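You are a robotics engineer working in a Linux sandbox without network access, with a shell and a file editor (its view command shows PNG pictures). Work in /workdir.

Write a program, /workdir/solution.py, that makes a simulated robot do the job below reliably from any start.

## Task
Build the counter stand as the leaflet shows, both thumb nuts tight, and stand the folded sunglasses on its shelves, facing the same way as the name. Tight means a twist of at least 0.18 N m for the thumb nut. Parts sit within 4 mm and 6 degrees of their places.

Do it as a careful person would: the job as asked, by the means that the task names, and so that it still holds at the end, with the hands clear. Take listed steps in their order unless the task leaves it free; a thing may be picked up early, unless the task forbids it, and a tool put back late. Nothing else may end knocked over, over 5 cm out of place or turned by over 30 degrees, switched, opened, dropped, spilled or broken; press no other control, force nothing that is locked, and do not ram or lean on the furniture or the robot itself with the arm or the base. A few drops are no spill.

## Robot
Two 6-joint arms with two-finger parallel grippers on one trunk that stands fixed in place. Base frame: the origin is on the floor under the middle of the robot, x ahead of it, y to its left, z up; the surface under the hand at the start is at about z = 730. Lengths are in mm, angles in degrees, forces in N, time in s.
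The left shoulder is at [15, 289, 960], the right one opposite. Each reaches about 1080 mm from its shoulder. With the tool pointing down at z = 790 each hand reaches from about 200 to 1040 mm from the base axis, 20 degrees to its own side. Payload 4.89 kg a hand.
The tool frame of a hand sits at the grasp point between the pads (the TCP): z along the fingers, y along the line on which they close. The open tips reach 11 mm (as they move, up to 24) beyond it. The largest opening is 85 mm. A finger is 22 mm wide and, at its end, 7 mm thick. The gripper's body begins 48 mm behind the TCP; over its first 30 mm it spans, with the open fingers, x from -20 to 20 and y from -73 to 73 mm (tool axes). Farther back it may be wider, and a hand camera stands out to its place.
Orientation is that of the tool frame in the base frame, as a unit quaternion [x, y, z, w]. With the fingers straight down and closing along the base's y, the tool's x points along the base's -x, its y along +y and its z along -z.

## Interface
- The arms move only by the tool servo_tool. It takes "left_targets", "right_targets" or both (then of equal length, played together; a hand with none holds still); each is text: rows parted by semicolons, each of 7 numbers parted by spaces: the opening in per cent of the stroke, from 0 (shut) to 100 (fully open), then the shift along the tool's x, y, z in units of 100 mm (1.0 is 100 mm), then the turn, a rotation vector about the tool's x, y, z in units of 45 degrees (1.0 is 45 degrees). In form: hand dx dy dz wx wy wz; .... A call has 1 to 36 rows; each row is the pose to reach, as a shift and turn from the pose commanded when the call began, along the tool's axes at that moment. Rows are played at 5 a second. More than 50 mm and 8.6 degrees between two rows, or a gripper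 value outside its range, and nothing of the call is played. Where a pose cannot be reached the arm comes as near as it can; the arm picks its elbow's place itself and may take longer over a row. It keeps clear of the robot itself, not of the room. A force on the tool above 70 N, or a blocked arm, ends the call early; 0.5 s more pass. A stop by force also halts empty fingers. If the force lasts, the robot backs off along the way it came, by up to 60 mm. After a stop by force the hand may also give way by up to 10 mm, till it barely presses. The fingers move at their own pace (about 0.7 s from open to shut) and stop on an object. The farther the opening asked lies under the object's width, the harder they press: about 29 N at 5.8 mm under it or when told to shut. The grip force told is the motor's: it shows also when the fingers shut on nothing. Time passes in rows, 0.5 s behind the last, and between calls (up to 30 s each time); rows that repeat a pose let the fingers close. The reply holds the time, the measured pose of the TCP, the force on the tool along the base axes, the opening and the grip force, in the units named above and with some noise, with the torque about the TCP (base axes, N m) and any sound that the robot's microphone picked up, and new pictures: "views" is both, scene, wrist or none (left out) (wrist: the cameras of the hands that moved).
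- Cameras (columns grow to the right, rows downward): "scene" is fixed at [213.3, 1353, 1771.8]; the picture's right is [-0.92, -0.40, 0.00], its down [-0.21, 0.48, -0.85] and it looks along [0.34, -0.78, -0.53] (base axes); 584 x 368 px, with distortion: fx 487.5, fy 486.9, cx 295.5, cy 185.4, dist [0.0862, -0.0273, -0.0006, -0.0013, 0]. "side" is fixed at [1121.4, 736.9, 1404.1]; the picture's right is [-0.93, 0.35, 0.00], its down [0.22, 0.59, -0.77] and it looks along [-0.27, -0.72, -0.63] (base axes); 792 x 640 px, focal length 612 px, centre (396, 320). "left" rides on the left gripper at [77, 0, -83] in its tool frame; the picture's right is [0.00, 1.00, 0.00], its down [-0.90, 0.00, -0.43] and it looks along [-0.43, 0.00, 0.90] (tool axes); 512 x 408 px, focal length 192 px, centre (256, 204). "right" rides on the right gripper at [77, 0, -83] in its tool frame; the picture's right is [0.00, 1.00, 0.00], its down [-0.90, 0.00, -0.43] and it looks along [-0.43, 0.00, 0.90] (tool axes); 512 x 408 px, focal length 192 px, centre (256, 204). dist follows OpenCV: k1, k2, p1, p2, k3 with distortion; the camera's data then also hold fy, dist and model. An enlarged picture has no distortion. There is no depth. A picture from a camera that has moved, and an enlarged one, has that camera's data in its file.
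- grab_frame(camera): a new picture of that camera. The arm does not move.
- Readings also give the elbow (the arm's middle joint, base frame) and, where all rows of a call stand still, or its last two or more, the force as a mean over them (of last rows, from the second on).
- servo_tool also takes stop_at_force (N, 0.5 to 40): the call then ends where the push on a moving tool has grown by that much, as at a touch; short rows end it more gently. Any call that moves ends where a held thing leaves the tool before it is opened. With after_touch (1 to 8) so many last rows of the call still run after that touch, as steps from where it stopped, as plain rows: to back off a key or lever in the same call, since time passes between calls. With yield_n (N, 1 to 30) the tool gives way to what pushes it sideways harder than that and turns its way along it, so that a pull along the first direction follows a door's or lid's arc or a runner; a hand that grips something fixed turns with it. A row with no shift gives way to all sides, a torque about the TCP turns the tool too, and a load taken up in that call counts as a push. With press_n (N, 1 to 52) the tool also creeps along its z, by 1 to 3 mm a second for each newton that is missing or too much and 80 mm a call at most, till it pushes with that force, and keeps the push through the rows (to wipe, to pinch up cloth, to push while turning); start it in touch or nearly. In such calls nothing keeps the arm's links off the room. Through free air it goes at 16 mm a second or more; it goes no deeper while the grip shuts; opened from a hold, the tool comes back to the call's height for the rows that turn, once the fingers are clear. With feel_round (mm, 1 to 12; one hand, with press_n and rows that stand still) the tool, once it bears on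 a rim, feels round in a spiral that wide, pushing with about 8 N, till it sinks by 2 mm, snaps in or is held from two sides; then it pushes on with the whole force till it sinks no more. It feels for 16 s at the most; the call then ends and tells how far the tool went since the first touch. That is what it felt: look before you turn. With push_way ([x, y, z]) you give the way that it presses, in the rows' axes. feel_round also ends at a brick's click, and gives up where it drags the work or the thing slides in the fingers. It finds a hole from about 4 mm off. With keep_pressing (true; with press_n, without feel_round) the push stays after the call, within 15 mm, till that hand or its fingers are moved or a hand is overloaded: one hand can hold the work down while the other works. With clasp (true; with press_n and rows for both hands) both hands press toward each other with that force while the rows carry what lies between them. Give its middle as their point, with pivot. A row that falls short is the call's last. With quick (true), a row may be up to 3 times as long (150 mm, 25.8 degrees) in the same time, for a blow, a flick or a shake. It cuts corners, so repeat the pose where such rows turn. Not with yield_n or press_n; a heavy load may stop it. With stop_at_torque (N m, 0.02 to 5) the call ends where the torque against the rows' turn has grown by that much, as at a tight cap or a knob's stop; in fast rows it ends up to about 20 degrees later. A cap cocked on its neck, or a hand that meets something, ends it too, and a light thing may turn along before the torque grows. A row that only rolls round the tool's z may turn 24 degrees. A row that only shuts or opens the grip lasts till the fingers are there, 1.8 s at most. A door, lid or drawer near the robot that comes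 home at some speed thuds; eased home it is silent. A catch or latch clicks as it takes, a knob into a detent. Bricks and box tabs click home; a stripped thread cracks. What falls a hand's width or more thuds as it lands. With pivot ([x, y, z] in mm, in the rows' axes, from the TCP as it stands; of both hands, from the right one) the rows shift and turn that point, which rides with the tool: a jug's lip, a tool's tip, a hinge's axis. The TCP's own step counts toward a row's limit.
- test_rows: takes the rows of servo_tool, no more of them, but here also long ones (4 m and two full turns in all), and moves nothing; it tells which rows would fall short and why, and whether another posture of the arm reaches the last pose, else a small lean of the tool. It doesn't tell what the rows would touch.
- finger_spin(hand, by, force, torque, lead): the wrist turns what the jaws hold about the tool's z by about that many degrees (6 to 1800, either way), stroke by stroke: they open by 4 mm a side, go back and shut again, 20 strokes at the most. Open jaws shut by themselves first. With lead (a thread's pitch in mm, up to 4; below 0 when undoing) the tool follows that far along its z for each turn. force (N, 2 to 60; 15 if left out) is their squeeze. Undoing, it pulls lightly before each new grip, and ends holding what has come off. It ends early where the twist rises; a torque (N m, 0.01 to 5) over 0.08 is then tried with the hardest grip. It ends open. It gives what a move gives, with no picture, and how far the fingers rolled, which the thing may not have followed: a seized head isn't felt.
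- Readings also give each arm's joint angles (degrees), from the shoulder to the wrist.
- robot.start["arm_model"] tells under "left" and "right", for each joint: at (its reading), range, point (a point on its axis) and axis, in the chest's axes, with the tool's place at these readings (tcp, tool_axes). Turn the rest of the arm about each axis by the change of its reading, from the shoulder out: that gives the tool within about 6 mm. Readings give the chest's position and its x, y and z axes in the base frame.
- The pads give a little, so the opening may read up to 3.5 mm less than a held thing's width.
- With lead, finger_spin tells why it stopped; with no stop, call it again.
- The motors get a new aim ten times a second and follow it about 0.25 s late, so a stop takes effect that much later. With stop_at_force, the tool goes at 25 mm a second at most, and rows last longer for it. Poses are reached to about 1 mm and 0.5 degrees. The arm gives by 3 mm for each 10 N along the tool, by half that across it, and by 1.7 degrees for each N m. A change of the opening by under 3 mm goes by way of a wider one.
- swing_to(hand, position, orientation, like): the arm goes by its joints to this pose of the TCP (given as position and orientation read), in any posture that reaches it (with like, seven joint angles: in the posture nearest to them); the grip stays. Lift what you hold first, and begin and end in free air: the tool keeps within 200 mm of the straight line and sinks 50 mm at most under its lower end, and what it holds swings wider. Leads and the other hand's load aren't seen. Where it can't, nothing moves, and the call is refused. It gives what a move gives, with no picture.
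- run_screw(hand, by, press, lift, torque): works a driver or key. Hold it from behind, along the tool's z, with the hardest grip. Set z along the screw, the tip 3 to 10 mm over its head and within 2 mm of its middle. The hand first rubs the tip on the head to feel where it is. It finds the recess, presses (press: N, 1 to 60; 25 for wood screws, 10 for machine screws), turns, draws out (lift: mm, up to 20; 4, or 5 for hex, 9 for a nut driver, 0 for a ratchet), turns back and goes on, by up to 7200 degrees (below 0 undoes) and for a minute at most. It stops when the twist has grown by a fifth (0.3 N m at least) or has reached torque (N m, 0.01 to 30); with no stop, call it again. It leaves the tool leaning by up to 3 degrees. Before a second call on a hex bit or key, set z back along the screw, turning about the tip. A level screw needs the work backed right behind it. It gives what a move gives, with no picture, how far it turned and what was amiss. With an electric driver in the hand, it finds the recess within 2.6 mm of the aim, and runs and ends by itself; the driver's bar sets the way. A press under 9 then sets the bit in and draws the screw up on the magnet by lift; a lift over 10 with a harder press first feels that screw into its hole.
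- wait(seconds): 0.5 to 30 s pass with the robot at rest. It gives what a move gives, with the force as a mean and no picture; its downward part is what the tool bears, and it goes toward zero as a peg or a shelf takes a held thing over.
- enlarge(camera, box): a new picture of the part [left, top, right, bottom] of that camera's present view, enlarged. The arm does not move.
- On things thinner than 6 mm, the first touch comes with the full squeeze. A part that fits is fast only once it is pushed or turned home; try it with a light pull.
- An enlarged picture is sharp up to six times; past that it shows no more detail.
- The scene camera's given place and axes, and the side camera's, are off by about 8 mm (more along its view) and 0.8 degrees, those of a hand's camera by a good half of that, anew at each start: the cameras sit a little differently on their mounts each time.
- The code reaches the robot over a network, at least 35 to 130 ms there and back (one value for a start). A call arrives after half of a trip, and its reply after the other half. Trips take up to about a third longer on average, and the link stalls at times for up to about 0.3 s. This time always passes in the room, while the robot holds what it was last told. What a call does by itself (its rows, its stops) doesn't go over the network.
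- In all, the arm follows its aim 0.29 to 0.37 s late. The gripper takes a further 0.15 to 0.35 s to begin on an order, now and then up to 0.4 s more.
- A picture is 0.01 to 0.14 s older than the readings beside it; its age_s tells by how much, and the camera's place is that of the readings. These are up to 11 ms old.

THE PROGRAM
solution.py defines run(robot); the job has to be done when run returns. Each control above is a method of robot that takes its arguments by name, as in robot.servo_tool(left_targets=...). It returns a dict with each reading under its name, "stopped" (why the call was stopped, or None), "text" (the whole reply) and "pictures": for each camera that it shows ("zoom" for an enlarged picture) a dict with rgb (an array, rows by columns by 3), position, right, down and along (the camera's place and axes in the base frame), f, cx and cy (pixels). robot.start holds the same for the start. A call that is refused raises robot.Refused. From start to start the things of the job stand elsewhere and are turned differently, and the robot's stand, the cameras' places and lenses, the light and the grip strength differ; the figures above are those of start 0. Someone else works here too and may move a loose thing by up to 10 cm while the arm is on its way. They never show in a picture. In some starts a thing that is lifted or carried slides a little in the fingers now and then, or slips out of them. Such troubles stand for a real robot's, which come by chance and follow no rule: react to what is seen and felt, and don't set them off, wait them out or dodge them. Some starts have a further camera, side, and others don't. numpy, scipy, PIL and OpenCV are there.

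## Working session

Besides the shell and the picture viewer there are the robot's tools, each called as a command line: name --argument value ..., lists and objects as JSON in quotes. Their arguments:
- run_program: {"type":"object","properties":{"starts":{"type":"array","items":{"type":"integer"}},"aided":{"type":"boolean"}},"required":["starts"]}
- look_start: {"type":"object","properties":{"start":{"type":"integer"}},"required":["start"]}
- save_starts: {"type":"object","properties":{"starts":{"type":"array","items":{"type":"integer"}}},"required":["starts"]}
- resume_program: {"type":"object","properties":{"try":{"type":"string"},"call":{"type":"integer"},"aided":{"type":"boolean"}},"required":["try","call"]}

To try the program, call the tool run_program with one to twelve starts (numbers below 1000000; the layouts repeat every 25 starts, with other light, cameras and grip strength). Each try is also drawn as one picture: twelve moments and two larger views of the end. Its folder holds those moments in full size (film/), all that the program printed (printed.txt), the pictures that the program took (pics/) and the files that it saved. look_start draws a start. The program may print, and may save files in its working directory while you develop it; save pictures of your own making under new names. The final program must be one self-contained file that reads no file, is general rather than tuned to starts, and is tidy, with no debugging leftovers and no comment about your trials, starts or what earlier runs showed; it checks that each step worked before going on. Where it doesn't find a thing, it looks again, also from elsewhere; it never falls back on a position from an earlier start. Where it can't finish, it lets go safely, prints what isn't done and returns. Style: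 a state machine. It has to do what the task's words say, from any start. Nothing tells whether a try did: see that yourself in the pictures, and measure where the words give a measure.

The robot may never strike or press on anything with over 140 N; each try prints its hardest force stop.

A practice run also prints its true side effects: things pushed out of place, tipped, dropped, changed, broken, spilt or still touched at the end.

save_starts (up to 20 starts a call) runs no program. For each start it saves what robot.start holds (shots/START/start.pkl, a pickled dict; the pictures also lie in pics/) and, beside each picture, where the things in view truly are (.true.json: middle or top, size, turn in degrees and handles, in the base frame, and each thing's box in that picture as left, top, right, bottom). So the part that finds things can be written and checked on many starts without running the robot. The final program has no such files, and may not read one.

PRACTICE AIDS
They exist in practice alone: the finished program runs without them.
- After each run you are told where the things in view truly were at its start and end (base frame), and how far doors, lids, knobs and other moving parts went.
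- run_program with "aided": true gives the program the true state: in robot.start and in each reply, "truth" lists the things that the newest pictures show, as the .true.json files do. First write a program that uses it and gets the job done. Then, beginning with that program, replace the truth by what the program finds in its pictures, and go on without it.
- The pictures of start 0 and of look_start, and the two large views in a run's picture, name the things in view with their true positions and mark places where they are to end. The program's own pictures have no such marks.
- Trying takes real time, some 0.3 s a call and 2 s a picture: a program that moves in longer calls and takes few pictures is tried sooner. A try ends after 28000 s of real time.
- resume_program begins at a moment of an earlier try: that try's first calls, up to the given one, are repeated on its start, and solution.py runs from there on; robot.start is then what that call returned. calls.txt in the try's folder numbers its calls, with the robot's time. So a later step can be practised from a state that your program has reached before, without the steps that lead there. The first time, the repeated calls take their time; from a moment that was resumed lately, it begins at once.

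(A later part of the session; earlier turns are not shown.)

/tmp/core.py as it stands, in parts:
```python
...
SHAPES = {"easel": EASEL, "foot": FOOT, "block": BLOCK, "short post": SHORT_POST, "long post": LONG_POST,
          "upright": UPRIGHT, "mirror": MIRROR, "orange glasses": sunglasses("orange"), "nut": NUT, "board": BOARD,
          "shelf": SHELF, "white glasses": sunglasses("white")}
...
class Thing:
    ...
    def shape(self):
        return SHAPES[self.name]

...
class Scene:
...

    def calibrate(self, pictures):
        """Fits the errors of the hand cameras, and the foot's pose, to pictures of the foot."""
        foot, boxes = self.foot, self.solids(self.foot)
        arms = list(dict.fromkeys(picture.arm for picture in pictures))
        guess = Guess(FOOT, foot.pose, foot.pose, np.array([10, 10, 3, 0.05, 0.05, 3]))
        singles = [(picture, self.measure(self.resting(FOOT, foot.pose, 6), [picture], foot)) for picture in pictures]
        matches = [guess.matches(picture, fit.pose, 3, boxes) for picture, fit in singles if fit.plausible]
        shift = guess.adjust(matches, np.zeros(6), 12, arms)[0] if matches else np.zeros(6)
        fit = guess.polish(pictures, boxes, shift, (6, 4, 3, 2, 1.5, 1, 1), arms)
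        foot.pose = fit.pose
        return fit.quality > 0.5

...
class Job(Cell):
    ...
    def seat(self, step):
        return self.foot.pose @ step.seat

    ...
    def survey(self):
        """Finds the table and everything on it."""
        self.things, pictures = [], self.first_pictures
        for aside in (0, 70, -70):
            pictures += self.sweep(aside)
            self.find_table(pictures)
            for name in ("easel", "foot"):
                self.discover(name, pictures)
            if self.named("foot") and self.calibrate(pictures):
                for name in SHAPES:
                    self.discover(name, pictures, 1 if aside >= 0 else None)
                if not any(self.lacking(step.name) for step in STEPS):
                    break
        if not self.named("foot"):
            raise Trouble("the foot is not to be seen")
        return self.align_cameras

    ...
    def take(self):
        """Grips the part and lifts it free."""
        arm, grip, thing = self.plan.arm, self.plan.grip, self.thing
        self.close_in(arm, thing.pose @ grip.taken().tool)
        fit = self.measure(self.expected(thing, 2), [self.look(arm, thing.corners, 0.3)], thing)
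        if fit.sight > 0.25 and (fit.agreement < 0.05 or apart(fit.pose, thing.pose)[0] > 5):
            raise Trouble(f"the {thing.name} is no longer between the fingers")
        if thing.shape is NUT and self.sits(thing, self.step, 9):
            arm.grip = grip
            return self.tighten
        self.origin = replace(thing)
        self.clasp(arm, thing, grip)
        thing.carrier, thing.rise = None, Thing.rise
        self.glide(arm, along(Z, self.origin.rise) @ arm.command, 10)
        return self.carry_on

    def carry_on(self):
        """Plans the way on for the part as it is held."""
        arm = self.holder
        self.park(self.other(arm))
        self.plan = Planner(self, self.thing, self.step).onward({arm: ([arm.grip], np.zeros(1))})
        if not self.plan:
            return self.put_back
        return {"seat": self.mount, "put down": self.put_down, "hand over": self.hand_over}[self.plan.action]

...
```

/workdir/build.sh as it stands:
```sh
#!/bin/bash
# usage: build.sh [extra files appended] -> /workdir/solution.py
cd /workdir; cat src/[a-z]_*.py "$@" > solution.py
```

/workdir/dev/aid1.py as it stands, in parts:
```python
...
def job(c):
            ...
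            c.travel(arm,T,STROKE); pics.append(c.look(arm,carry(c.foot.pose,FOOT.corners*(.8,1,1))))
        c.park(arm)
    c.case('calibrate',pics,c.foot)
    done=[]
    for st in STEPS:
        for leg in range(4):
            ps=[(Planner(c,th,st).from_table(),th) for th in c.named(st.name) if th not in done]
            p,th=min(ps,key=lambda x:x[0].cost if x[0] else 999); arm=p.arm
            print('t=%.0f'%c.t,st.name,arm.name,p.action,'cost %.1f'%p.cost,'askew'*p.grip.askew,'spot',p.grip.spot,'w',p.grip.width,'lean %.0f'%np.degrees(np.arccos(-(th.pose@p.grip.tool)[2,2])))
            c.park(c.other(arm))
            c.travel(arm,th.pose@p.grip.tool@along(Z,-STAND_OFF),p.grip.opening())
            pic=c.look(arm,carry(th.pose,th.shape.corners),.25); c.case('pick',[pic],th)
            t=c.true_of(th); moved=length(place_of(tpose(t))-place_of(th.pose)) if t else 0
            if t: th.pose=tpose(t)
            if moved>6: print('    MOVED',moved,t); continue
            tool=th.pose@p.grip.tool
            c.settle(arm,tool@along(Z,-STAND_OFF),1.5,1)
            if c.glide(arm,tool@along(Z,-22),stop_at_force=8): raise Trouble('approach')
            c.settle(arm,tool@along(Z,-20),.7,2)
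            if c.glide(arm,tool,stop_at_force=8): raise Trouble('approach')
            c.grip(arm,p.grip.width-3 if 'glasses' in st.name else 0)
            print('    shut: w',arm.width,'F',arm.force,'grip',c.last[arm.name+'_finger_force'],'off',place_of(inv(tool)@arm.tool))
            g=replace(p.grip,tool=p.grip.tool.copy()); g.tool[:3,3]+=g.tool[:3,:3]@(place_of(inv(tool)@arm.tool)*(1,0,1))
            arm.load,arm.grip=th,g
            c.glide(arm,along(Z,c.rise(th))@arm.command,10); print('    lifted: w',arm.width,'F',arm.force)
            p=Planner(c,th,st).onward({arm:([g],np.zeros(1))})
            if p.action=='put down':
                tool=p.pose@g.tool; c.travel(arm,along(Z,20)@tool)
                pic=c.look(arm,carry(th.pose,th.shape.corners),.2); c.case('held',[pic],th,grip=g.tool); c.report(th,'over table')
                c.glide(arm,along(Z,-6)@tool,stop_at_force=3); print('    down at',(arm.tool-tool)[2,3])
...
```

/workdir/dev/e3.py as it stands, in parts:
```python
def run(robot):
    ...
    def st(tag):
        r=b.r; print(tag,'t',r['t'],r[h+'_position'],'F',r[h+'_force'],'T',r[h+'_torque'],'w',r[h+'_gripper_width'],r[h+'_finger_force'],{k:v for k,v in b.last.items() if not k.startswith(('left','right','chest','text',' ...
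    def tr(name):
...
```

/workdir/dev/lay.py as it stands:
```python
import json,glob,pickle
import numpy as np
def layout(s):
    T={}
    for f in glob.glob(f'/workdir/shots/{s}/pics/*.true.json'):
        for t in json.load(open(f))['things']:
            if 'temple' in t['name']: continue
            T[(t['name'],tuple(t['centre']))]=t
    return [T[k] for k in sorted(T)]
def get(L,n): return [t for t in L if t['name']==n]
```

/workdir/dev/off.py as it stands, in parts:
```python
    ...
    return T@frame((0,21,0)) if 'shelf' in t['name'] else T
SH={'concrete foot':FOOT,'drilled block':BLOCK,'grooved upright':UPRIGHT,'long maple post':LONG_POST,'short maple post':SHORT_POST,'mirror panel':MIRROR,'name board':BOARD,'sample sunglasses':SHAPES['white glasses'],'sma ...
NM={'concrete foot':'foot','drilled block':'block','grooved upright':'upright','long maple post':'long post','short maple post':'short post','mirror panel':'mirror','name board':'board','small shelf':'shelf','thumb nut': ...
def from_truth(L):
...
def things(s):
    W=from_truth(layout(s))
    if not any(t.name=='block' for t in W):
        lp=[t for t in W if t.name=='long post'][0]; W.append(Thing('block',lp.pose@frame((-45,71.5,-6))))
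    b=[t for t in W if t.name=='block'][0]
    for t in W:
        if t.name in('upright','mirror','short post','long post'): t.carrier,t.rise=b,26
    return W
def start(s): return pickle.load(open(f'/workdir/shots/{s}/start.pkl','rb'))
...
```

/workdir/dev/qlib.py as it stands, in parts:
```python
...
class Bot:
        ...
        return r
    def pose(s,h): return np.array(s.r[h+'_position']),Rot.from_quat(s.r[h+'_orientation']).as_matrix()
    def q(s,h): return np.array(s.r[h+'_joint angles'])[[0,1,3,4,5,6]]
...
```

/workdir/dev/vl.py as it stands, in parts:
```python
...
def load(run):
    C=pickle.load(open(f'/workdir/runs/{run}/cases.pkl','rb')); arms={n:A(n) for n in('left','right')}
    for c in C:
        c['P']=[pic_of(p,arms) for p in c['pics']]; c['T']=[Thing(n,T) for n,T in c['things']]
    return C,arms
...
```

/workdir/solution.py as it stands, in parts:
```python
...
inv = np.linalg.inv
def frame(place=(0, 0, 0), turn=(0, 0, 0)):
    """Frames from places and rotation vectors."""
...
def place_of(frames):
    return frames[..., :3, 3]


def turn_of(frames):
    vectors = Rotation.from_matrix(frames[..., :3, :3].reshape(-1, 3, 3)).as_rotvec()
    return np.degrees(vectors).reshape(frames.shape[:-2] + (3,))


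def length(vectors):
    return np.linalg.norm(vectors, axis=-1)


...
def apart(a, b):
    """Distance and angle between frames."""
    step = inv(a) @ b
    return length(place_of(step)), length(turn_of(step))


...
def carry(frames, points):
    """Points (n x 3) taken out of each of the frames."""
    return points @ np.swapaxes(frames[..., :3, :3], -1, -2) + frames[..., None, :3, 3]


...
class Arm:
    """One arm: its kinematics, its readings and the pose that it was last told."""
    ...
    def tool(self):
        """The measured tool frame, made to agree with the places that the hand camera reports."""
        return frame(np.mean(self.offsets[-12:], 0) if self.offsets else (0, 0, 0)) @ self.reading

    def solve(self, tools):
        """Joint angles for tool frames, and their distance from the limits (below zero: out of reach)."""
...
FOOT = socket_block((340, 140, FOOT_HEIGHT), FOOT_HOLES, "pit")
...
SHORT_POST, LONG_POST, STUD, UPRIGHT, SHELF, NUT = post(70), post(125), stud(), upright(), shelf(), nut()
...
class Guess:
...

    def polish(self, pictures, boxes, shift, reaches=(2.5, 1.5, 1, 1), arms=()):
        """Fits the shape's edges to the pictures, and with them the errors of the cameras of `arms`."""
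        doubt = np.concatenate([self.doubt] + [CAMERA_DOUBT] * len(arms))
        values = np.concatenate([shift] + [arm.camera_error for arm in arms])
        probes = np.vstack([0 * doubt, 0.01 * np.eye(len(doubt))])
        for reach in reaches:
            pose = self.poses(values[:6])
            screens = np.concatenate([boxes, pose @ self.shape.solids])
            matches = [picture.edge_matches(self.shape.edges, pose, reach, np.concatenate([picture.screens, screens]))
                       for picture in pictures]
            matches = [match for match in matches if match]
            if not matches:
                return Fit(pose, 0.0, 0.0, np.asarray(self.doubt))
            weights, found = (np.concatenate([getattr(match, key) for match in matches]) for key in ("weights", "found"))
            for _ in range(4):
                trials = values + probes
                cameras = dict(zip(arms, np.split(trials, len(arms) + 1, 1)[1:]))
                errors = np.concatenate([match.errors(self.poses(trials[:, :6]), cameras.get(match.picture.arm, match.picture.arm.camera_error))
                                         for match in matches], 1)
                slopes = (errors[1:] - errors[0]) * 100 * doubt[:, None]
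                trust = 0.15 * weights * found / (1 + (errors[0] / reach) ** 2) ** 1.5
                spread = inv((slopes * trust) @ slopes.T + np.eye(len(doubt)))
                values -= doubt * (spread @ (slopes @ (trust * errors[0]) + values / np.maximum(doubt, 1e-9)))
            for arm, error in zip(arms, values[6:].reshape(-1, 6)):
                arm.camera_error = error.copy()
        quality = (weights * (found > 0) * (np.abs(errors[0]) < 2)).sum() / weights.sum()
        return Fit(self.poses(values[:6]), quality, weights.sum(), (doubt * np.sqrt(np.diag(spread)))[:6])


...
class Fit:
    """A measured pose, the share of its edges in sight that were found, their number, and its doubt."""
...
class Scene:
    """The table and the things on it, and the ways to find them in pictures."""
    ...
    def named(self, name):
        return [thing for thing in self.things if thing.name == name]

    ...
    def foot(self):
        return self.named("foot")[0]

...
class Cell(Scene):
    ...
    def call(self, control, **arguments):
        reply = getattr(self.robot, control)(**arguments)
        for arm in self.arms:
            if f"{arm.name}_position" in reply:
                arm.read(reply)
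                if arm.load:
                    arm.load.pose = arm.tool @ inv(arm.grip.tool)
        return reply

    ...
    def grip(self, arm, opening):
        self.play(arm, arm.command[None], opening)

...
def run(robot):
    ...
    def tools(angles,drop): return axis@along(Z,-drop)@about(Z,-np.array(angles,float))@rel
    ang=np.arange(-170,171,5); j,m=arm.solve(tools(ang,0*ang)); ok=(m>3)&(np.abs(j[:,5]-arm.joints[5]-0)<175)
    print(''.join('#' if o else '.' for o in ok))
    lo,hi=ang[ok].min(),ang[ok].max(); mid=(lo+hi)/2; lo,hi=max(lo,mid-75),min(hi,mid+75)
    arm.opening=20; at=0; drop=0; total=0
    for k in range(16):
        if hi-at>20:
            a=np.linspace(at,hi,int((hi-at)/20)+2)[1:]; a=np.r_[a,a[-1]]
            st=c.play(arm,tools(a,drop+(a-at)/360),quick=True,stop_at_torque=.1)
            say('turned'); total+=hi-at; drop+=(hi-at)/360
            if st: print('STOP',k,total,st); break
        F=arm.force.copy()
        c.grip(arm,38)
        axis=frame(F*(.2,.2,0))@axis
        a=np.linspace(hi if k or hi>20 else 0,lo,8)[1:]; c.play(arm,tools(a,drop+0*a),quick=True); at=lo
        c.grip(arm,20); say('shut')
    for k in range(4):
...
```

```bash
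cd /workdir; cat > dev/log.py <<'E'

import pickle,time,traceback,builtins,sys
np.set_printoptions(precision=1,suppress=True,linewidth=190)
NM={'concrete foot':'foot','drilled block':'block','grooved upright':'upright','long maple post':'long post','short maple post':'short post','mirror panel':'mirror','name board':'board','small shelf':'shelf','thumb nut':'nut','sample sunglasses':'glasses'}
NAME={id(v):k for k,v in SHAPES.items()}; NAME[id(STUD)]='stud'
class Dev(Job):
    truth=[]; cases=[]; pics={}; t=0; state=''; notes=[]; quiet=False
    def work(self):
        for n in 'survey align_cameras choose read_name approach take carry_on put_down put_back hand_over mount tighten release inspect search recover give_up'.split():
            def wrap(f,n=n):
                def g():
                    self.state=n; c0=time.process_time()
                    if n not in('choose','carry_on'): print('%4.0f %s %s'%(self.t,n.upper(),self.step.name if self.step else ''))
                    if n in('put_back','search','recover','give_up'): self.notes.append('%.0f %s %s'%(self.t,n,self.step.name if self.step else ''))
                    try: return f()
                    except (Trouble,self.robot.Refused) as e: self.notes.append('%.0f %s: %s'%(self.t,n,str(e)[:90])); raise
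                    finally:
                        p=self.plan
                        if n in('choose','carry_on') and p: print('     plan',self.step.name,p.arm.name,p.action,'%.1f'%p.cost,'spot',p.grip.spot,'w',p.grip.width,'skew %.0f'%length(turn_of(p.grip.skew)),'lean %.0f'%np.degrees(np.arccos(np.clip(-p.grip.tool[2,2],-1,1))),'cpu %.0f'%(time.process_time()-c0))
                        if n in('survey','align_cameras'): print('     cam',[a.camera_error.round(2).tolist() for a in self.arms],'foot',[t.pose[:3,3] for t in self.named('foot')],len(self.things))
                g.__name__=n; return g
            setattr(self,n,wrap(getattr(self,n)))
        super().work()
    def call(self,control,**a):
        R=self.robot; me=self
        class P:
            Refused=R.Refused
            def __getattr__(s,k):
                def f(**a):
                    r=getattr(R,k)(**a); me.t=r.get('t',me.t)
                    if r.get('pictures') and r.get('truth') is not None: me.truth=[t for t in r['truth'] if t['name'] in NM]
                    h='left' if 'left_targets' in a else 'right'
                    snd=[l for l in r['text'].split('\n') if 'heard' in l]
                    if snd: me.notes.append('%.0f %s %s'%(me.t,me.state,snd[0]))
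                    if r.get('stopped') or snd or 'press_n' in a or (me.state=='tighten' and 'stop_at_torque' in a):
                        A=me.arms[h=='right']; z=''
                        if me.step and me.state in('mount','tighten') and A.hold is not None:
                            T=frame(r[h+'_position'],np.degrees(Rotation.from_quat(r[h+'_orientation']).as_rotvec())); d=inv(me.seat(me.step))@T@inv(A.hold if A.load else A.grip.tool); z='at %s %.0f'%(place_of(d),turn_of(d)[2])
                        print('       >',(r.get('stopped') or '-').split('hand): ')[-1][:48],*snd,z,'F',np.array(r[h+'_force']),'tz',r[h+'_torque'][2],'w',r[h+'_gripper_width'],r[h+'_finger_force'],{k:v for k,v in a.items() if k.startswith(('stop','press'))})
                    return r
                return f
        self.robot=P()
        try: return super().call(control,**a)
        finally: self.robot=R
    def look(self,arm,points,margin=.12):
        p=super().look(arm,points,margin); p.n=len(self.pics); p.truth=self.truth
        self.pics[p.n]=dict(png=cv2.imencode('.png',p.rgb)[1],arm=arm.name,screens=p.screens,mount=p.mount,focal=p.focal,centre=p.centre,truth=self.truth,t=self.t)
        return p
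    def clasp(self,arm,thing,grip):
        try: super().clasp(arm,thing,grip)
        finally: print('     clasp w',arm.width,arm.squeeze,'F',arm.force)
    def vs(self,shape,pose,pictures):
        n=NAME[id(shape)].replace('orange ','').replace('white ',''); c=[t for p in pictures for t in p.truth if NM[t['name']]==n]
        if not c: return ''
        mid=carry(pose,(shape.middle*(1,n!='glasses',1))[None])[0]; t=min(c[::-1],key=lambda t:round(length(t['centre']-mid),1))
        return '| true %s yaw %.0f tilt %d'%((t['centre']-mid),(t['yaw']-np.degrees(np.arctan2(pose[1,0],pose[0,0]))+180)%360-180,t['tilt'])
    def keep(self,kind,shape,pictures,without,fit,**kw):
        self.cases.append(dict(kind=kind,state=self.state,t=self.t,shape=NAME[id(shape)],pics=[p.n for p in pictures],things=[(t.name,t.pose.copy(),t in without) for t in self.things],
            cams={a.name:(a.camera_error.copy(),a.table_tone) for a in self.arms},outline=self.table_outline,fit=dict(fit.__dict__),**kw))
        return '     #%d %s %s q%.2f a%.2f s%.2f'%(len(self.cases)-1,kind,NAME[id(shape)],fit.quality,fit.agreement,fit.sight)
    def measure(self,guess,pictures,*without):
        f=super().measure(guess,pictures,*without); d=inv(guess.pivot)@f.pose@inv(guess.pose)@guess.pivot
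        s=self.keep('measure',guess.shape,pictures,without,f,guess=(guess.pose,guess.pivot,guess.doubt))
        if self.state not in('survey','align_cameras'): print(s,'shift',place_of(d),turn_of(d),self.vs(guess.shape,f.pose,pictures))
        return f
    def find(self,shape,pictures,*without,**kw):
        f=super().find(shape,pictures,*without,**kw); print(self.keep('find',shape,pictures,without,f,**kw),'at',place_of(f.pose),'up',f.pose[2,:3],self.vs(shape,f.pose,pictures)); return f
    def calibrate(self,pictures):
        ok=super().calibrate(pictures); self.keep('calibrate',FOOT,pictures,[],Fit(self.foot.pose)); print('     calibrated',ok,self.vs(FOOT,self.foot.pose,pictures)); return ok
    def lettering(self,*a):
        v=super().lettering(*a); print('     lettering %.2f'%v); return v
def run(robot):
    j=Dev(robot)
    try: j.work()
    except Exception: print(traceback.format_exc()[-1500:])
    pickle.dump((j.cases,j.pics),open('cases.pkl','wb'))
    print('.\n'*700+'t=%.0f done %d/12'%(j.t,len(j.done)),*j.notes[:22],sep='\n')
E
cat > dev/fake.py <<'E'
"""kinematic stand-in robot with mocked vision, to catch errors before a real run"""
import sys; sys.path[:0]=['/workdir','/workdir/dev']
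import os,pickle,numpy as np,importlib,io,contextlib
import off
import solution as S
class Fake:
    class Refused(Exception): pass
    def __init__(s,n,slip=None):
        s.start=pickle.load(open(f'/workdir/shots/{n}/start.pkl','rb')); s.r={k:v for k,v in s.start.items() if k not in('pictures','arm_model')}; s.n=0; s.r['text']=''
        s.T={h:S.Arm(h,s.start).tool for h in('left','right')}; s.W=[(t.name,t.pose) for t in off.things(n)]+[('easel',S.frame((1020,265,730),(0,0,-92)))]; s.turned=0; s.w={}; s.slip=slip; s.worst=99
    def servo_tool(s,left_targets=None,right_targets=None,**k):
        j=s.job; h='left' if left_targets else 'right'; arm=j.arms[h=='right']; R=np.array([[float(x) for x in r.split()] for r in (left_targets or right_targets).split(';')]); assert len(R)<=36
        F=np.concatenate([[np.eye(4)],S.frame(R[:,1:4]*100,R[:,4:]*45)]); d,a=S.apart(F[:-1],F[1:]); q=3 if k.get('quick') else 1; assert d.max()<=50*q and a.max()<=8.6*q,(d.max(),a.max())
        m=arm.solve(s.T[h]@F)[1].min()
        if m<-.5: print('   !! margin %.1f in'%m,j.state)
        s.T[h]=s.T[h]@F[-1]; s.r['t']+=.2*len(R)+.7; s.n+=1; s.r['stopped']=None; o=R[-1,0]*.85
        if arm.load and k.get('stop_at_force',99)<7:
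            floor=j.seat(j.step)[2,3]+6*(j.step.name=='nut') if j.state=='mount' else j.origin.pose[2,3] if j.state in('put_back','give_up') else 730
            z=(s.T[h]@S.inv(arm.hold))[2,3]
            if z<floor: s.T[h][2,3]+=floor-z; s.r['stopped']='force'
        if 'stop_at_torque' in k:
            s.turned+=a.sum()
            if s.turned>1800: s.r['stopped']='torque'
        elif j.state!='tighten': s.turned=0
        if j.state in('take','tighten'): s.w[h]=j.plan.grip.width
        if j.state=='hand_over' and arm is not j.plan.arm: s.w[h]=j.plan.next_grip.width
        if s.slip and arm.load and j.state=='mount' and j.step.name==s.slip: s.slip=None; s.w[h]=0; s.r['stopped']='left the tool'
        w=s.w.get(h,0); s.r[h+'_gripper_width']=max(o,w); s.r[h+'_finger_force']=float(np.clip(5*(w-o),0,29))
        s.r[h+'_position']=s.T[h][:3,3].copy(); s.r[h+'_orientation']=S.Rotation.from_matrix(s.T[h][:3,:3]).as_quat()
        s.r[h+'_joint angles']=np.insert(arm.solve(s.T[h])[0],2,0)
        return dict(s.r)
    def wait(s,seconds): s.r['t']+=seconds; return dict(s.r,stopped=None)
    def enlarge(s,camera,box):
        C=s.T[camera]@S.CAMERA_MOUNT; s.pics=getattr(s,'pics',0)+1
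        return dict(text='',stopped=None,pictures={'zoom':dict(rgb=np.zeros((40,50,3),np.uint8),position=C[:3,3],right=C[:3,0],down=C[:3,1],along=C[:3,2],f=300,cx=256,cy=204)})
def find(self,shape,pictures,*w,**k):
    for n,p in f.W:
        if S.SHAPES[n] is shape and not any(t.name==n and np.allclose(t.pose,p) for t in self.things): return S.Fit(p,1,.7,1)
    return S.Fit(np.eye(4))
def measure(self,g,p,*w):
    ok=self.state!='survey' or any(S.SHAPES[n] is g.shape and S.apart(q,g.pose)[0]<5 for n,q in f.W)
    return S.Fit(g.pose,1,.7 if ok else -.3,1)
def table(self,p): self.table_outline=S.cv2.convexHull(np.float32([(600,-720),(1300,-720),(1300,520),(600,520)]))
S.Scene.find=find; S.Scene.measure=measure; S.Scene.find_table=table; S.Scene.calibrate=lambda s,p:True
S.Scene.lettering=lambda s,b,pose,p: 1. if np.allclose(pose,b.pose) else 0.
os.chdir('/tmp')
for n in eval(sys.argv[1]):
    f=Fake(n,*sys.argv[2:3]); f.job=j=S.Dev(f); j.notes=[]; j.cases=[]; j.pics={}; out=io.StringIO(); t0=S.time.time()
    with contextlib.redirect_stdout(out):
        try: j.work()
        except Exception: j.notes.append(S.traceback.format_exc()[-1200:])
    open(f'/tmp/fake{n}.txt','w').write(out.getvalue())
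    print(n,'done',len(j.done),'t %.0f calls %d pics %d cpu %.0f'%(f.r['t'],f.n,f.pics,S.time.time()-t0),j.notes[:6],[l for l in out.getvalue().split('\n') if '!!' in l][:4],flush=True)
E
./build.sh dev/log.py; cd dev; timeout 500 python fake.py '[2,0]' shelf
```

```text
import 1.7
2 done 12 t 701 calls 320 pics 92 cpu 47 ['173 mount: the shelf slipped out of the hand', '173 recover shelf', '175 search shelf'] []
0 done 12 t 738 calls 337 pics 96 cpu 53 ['168 mount: the shelf slipped out of the hand', '168 recover shelf', '171 search shelf'] []
```

```bash
cd /workdir; cp solution.py /tmp/solution_a.py; mkdir -p /tmp/fk; (cd dev; nohup python fake.py 'range(25)' > /tmp/fake_all.txt 2>&1 &) ; sleep 8
```

```text
(no output)
```

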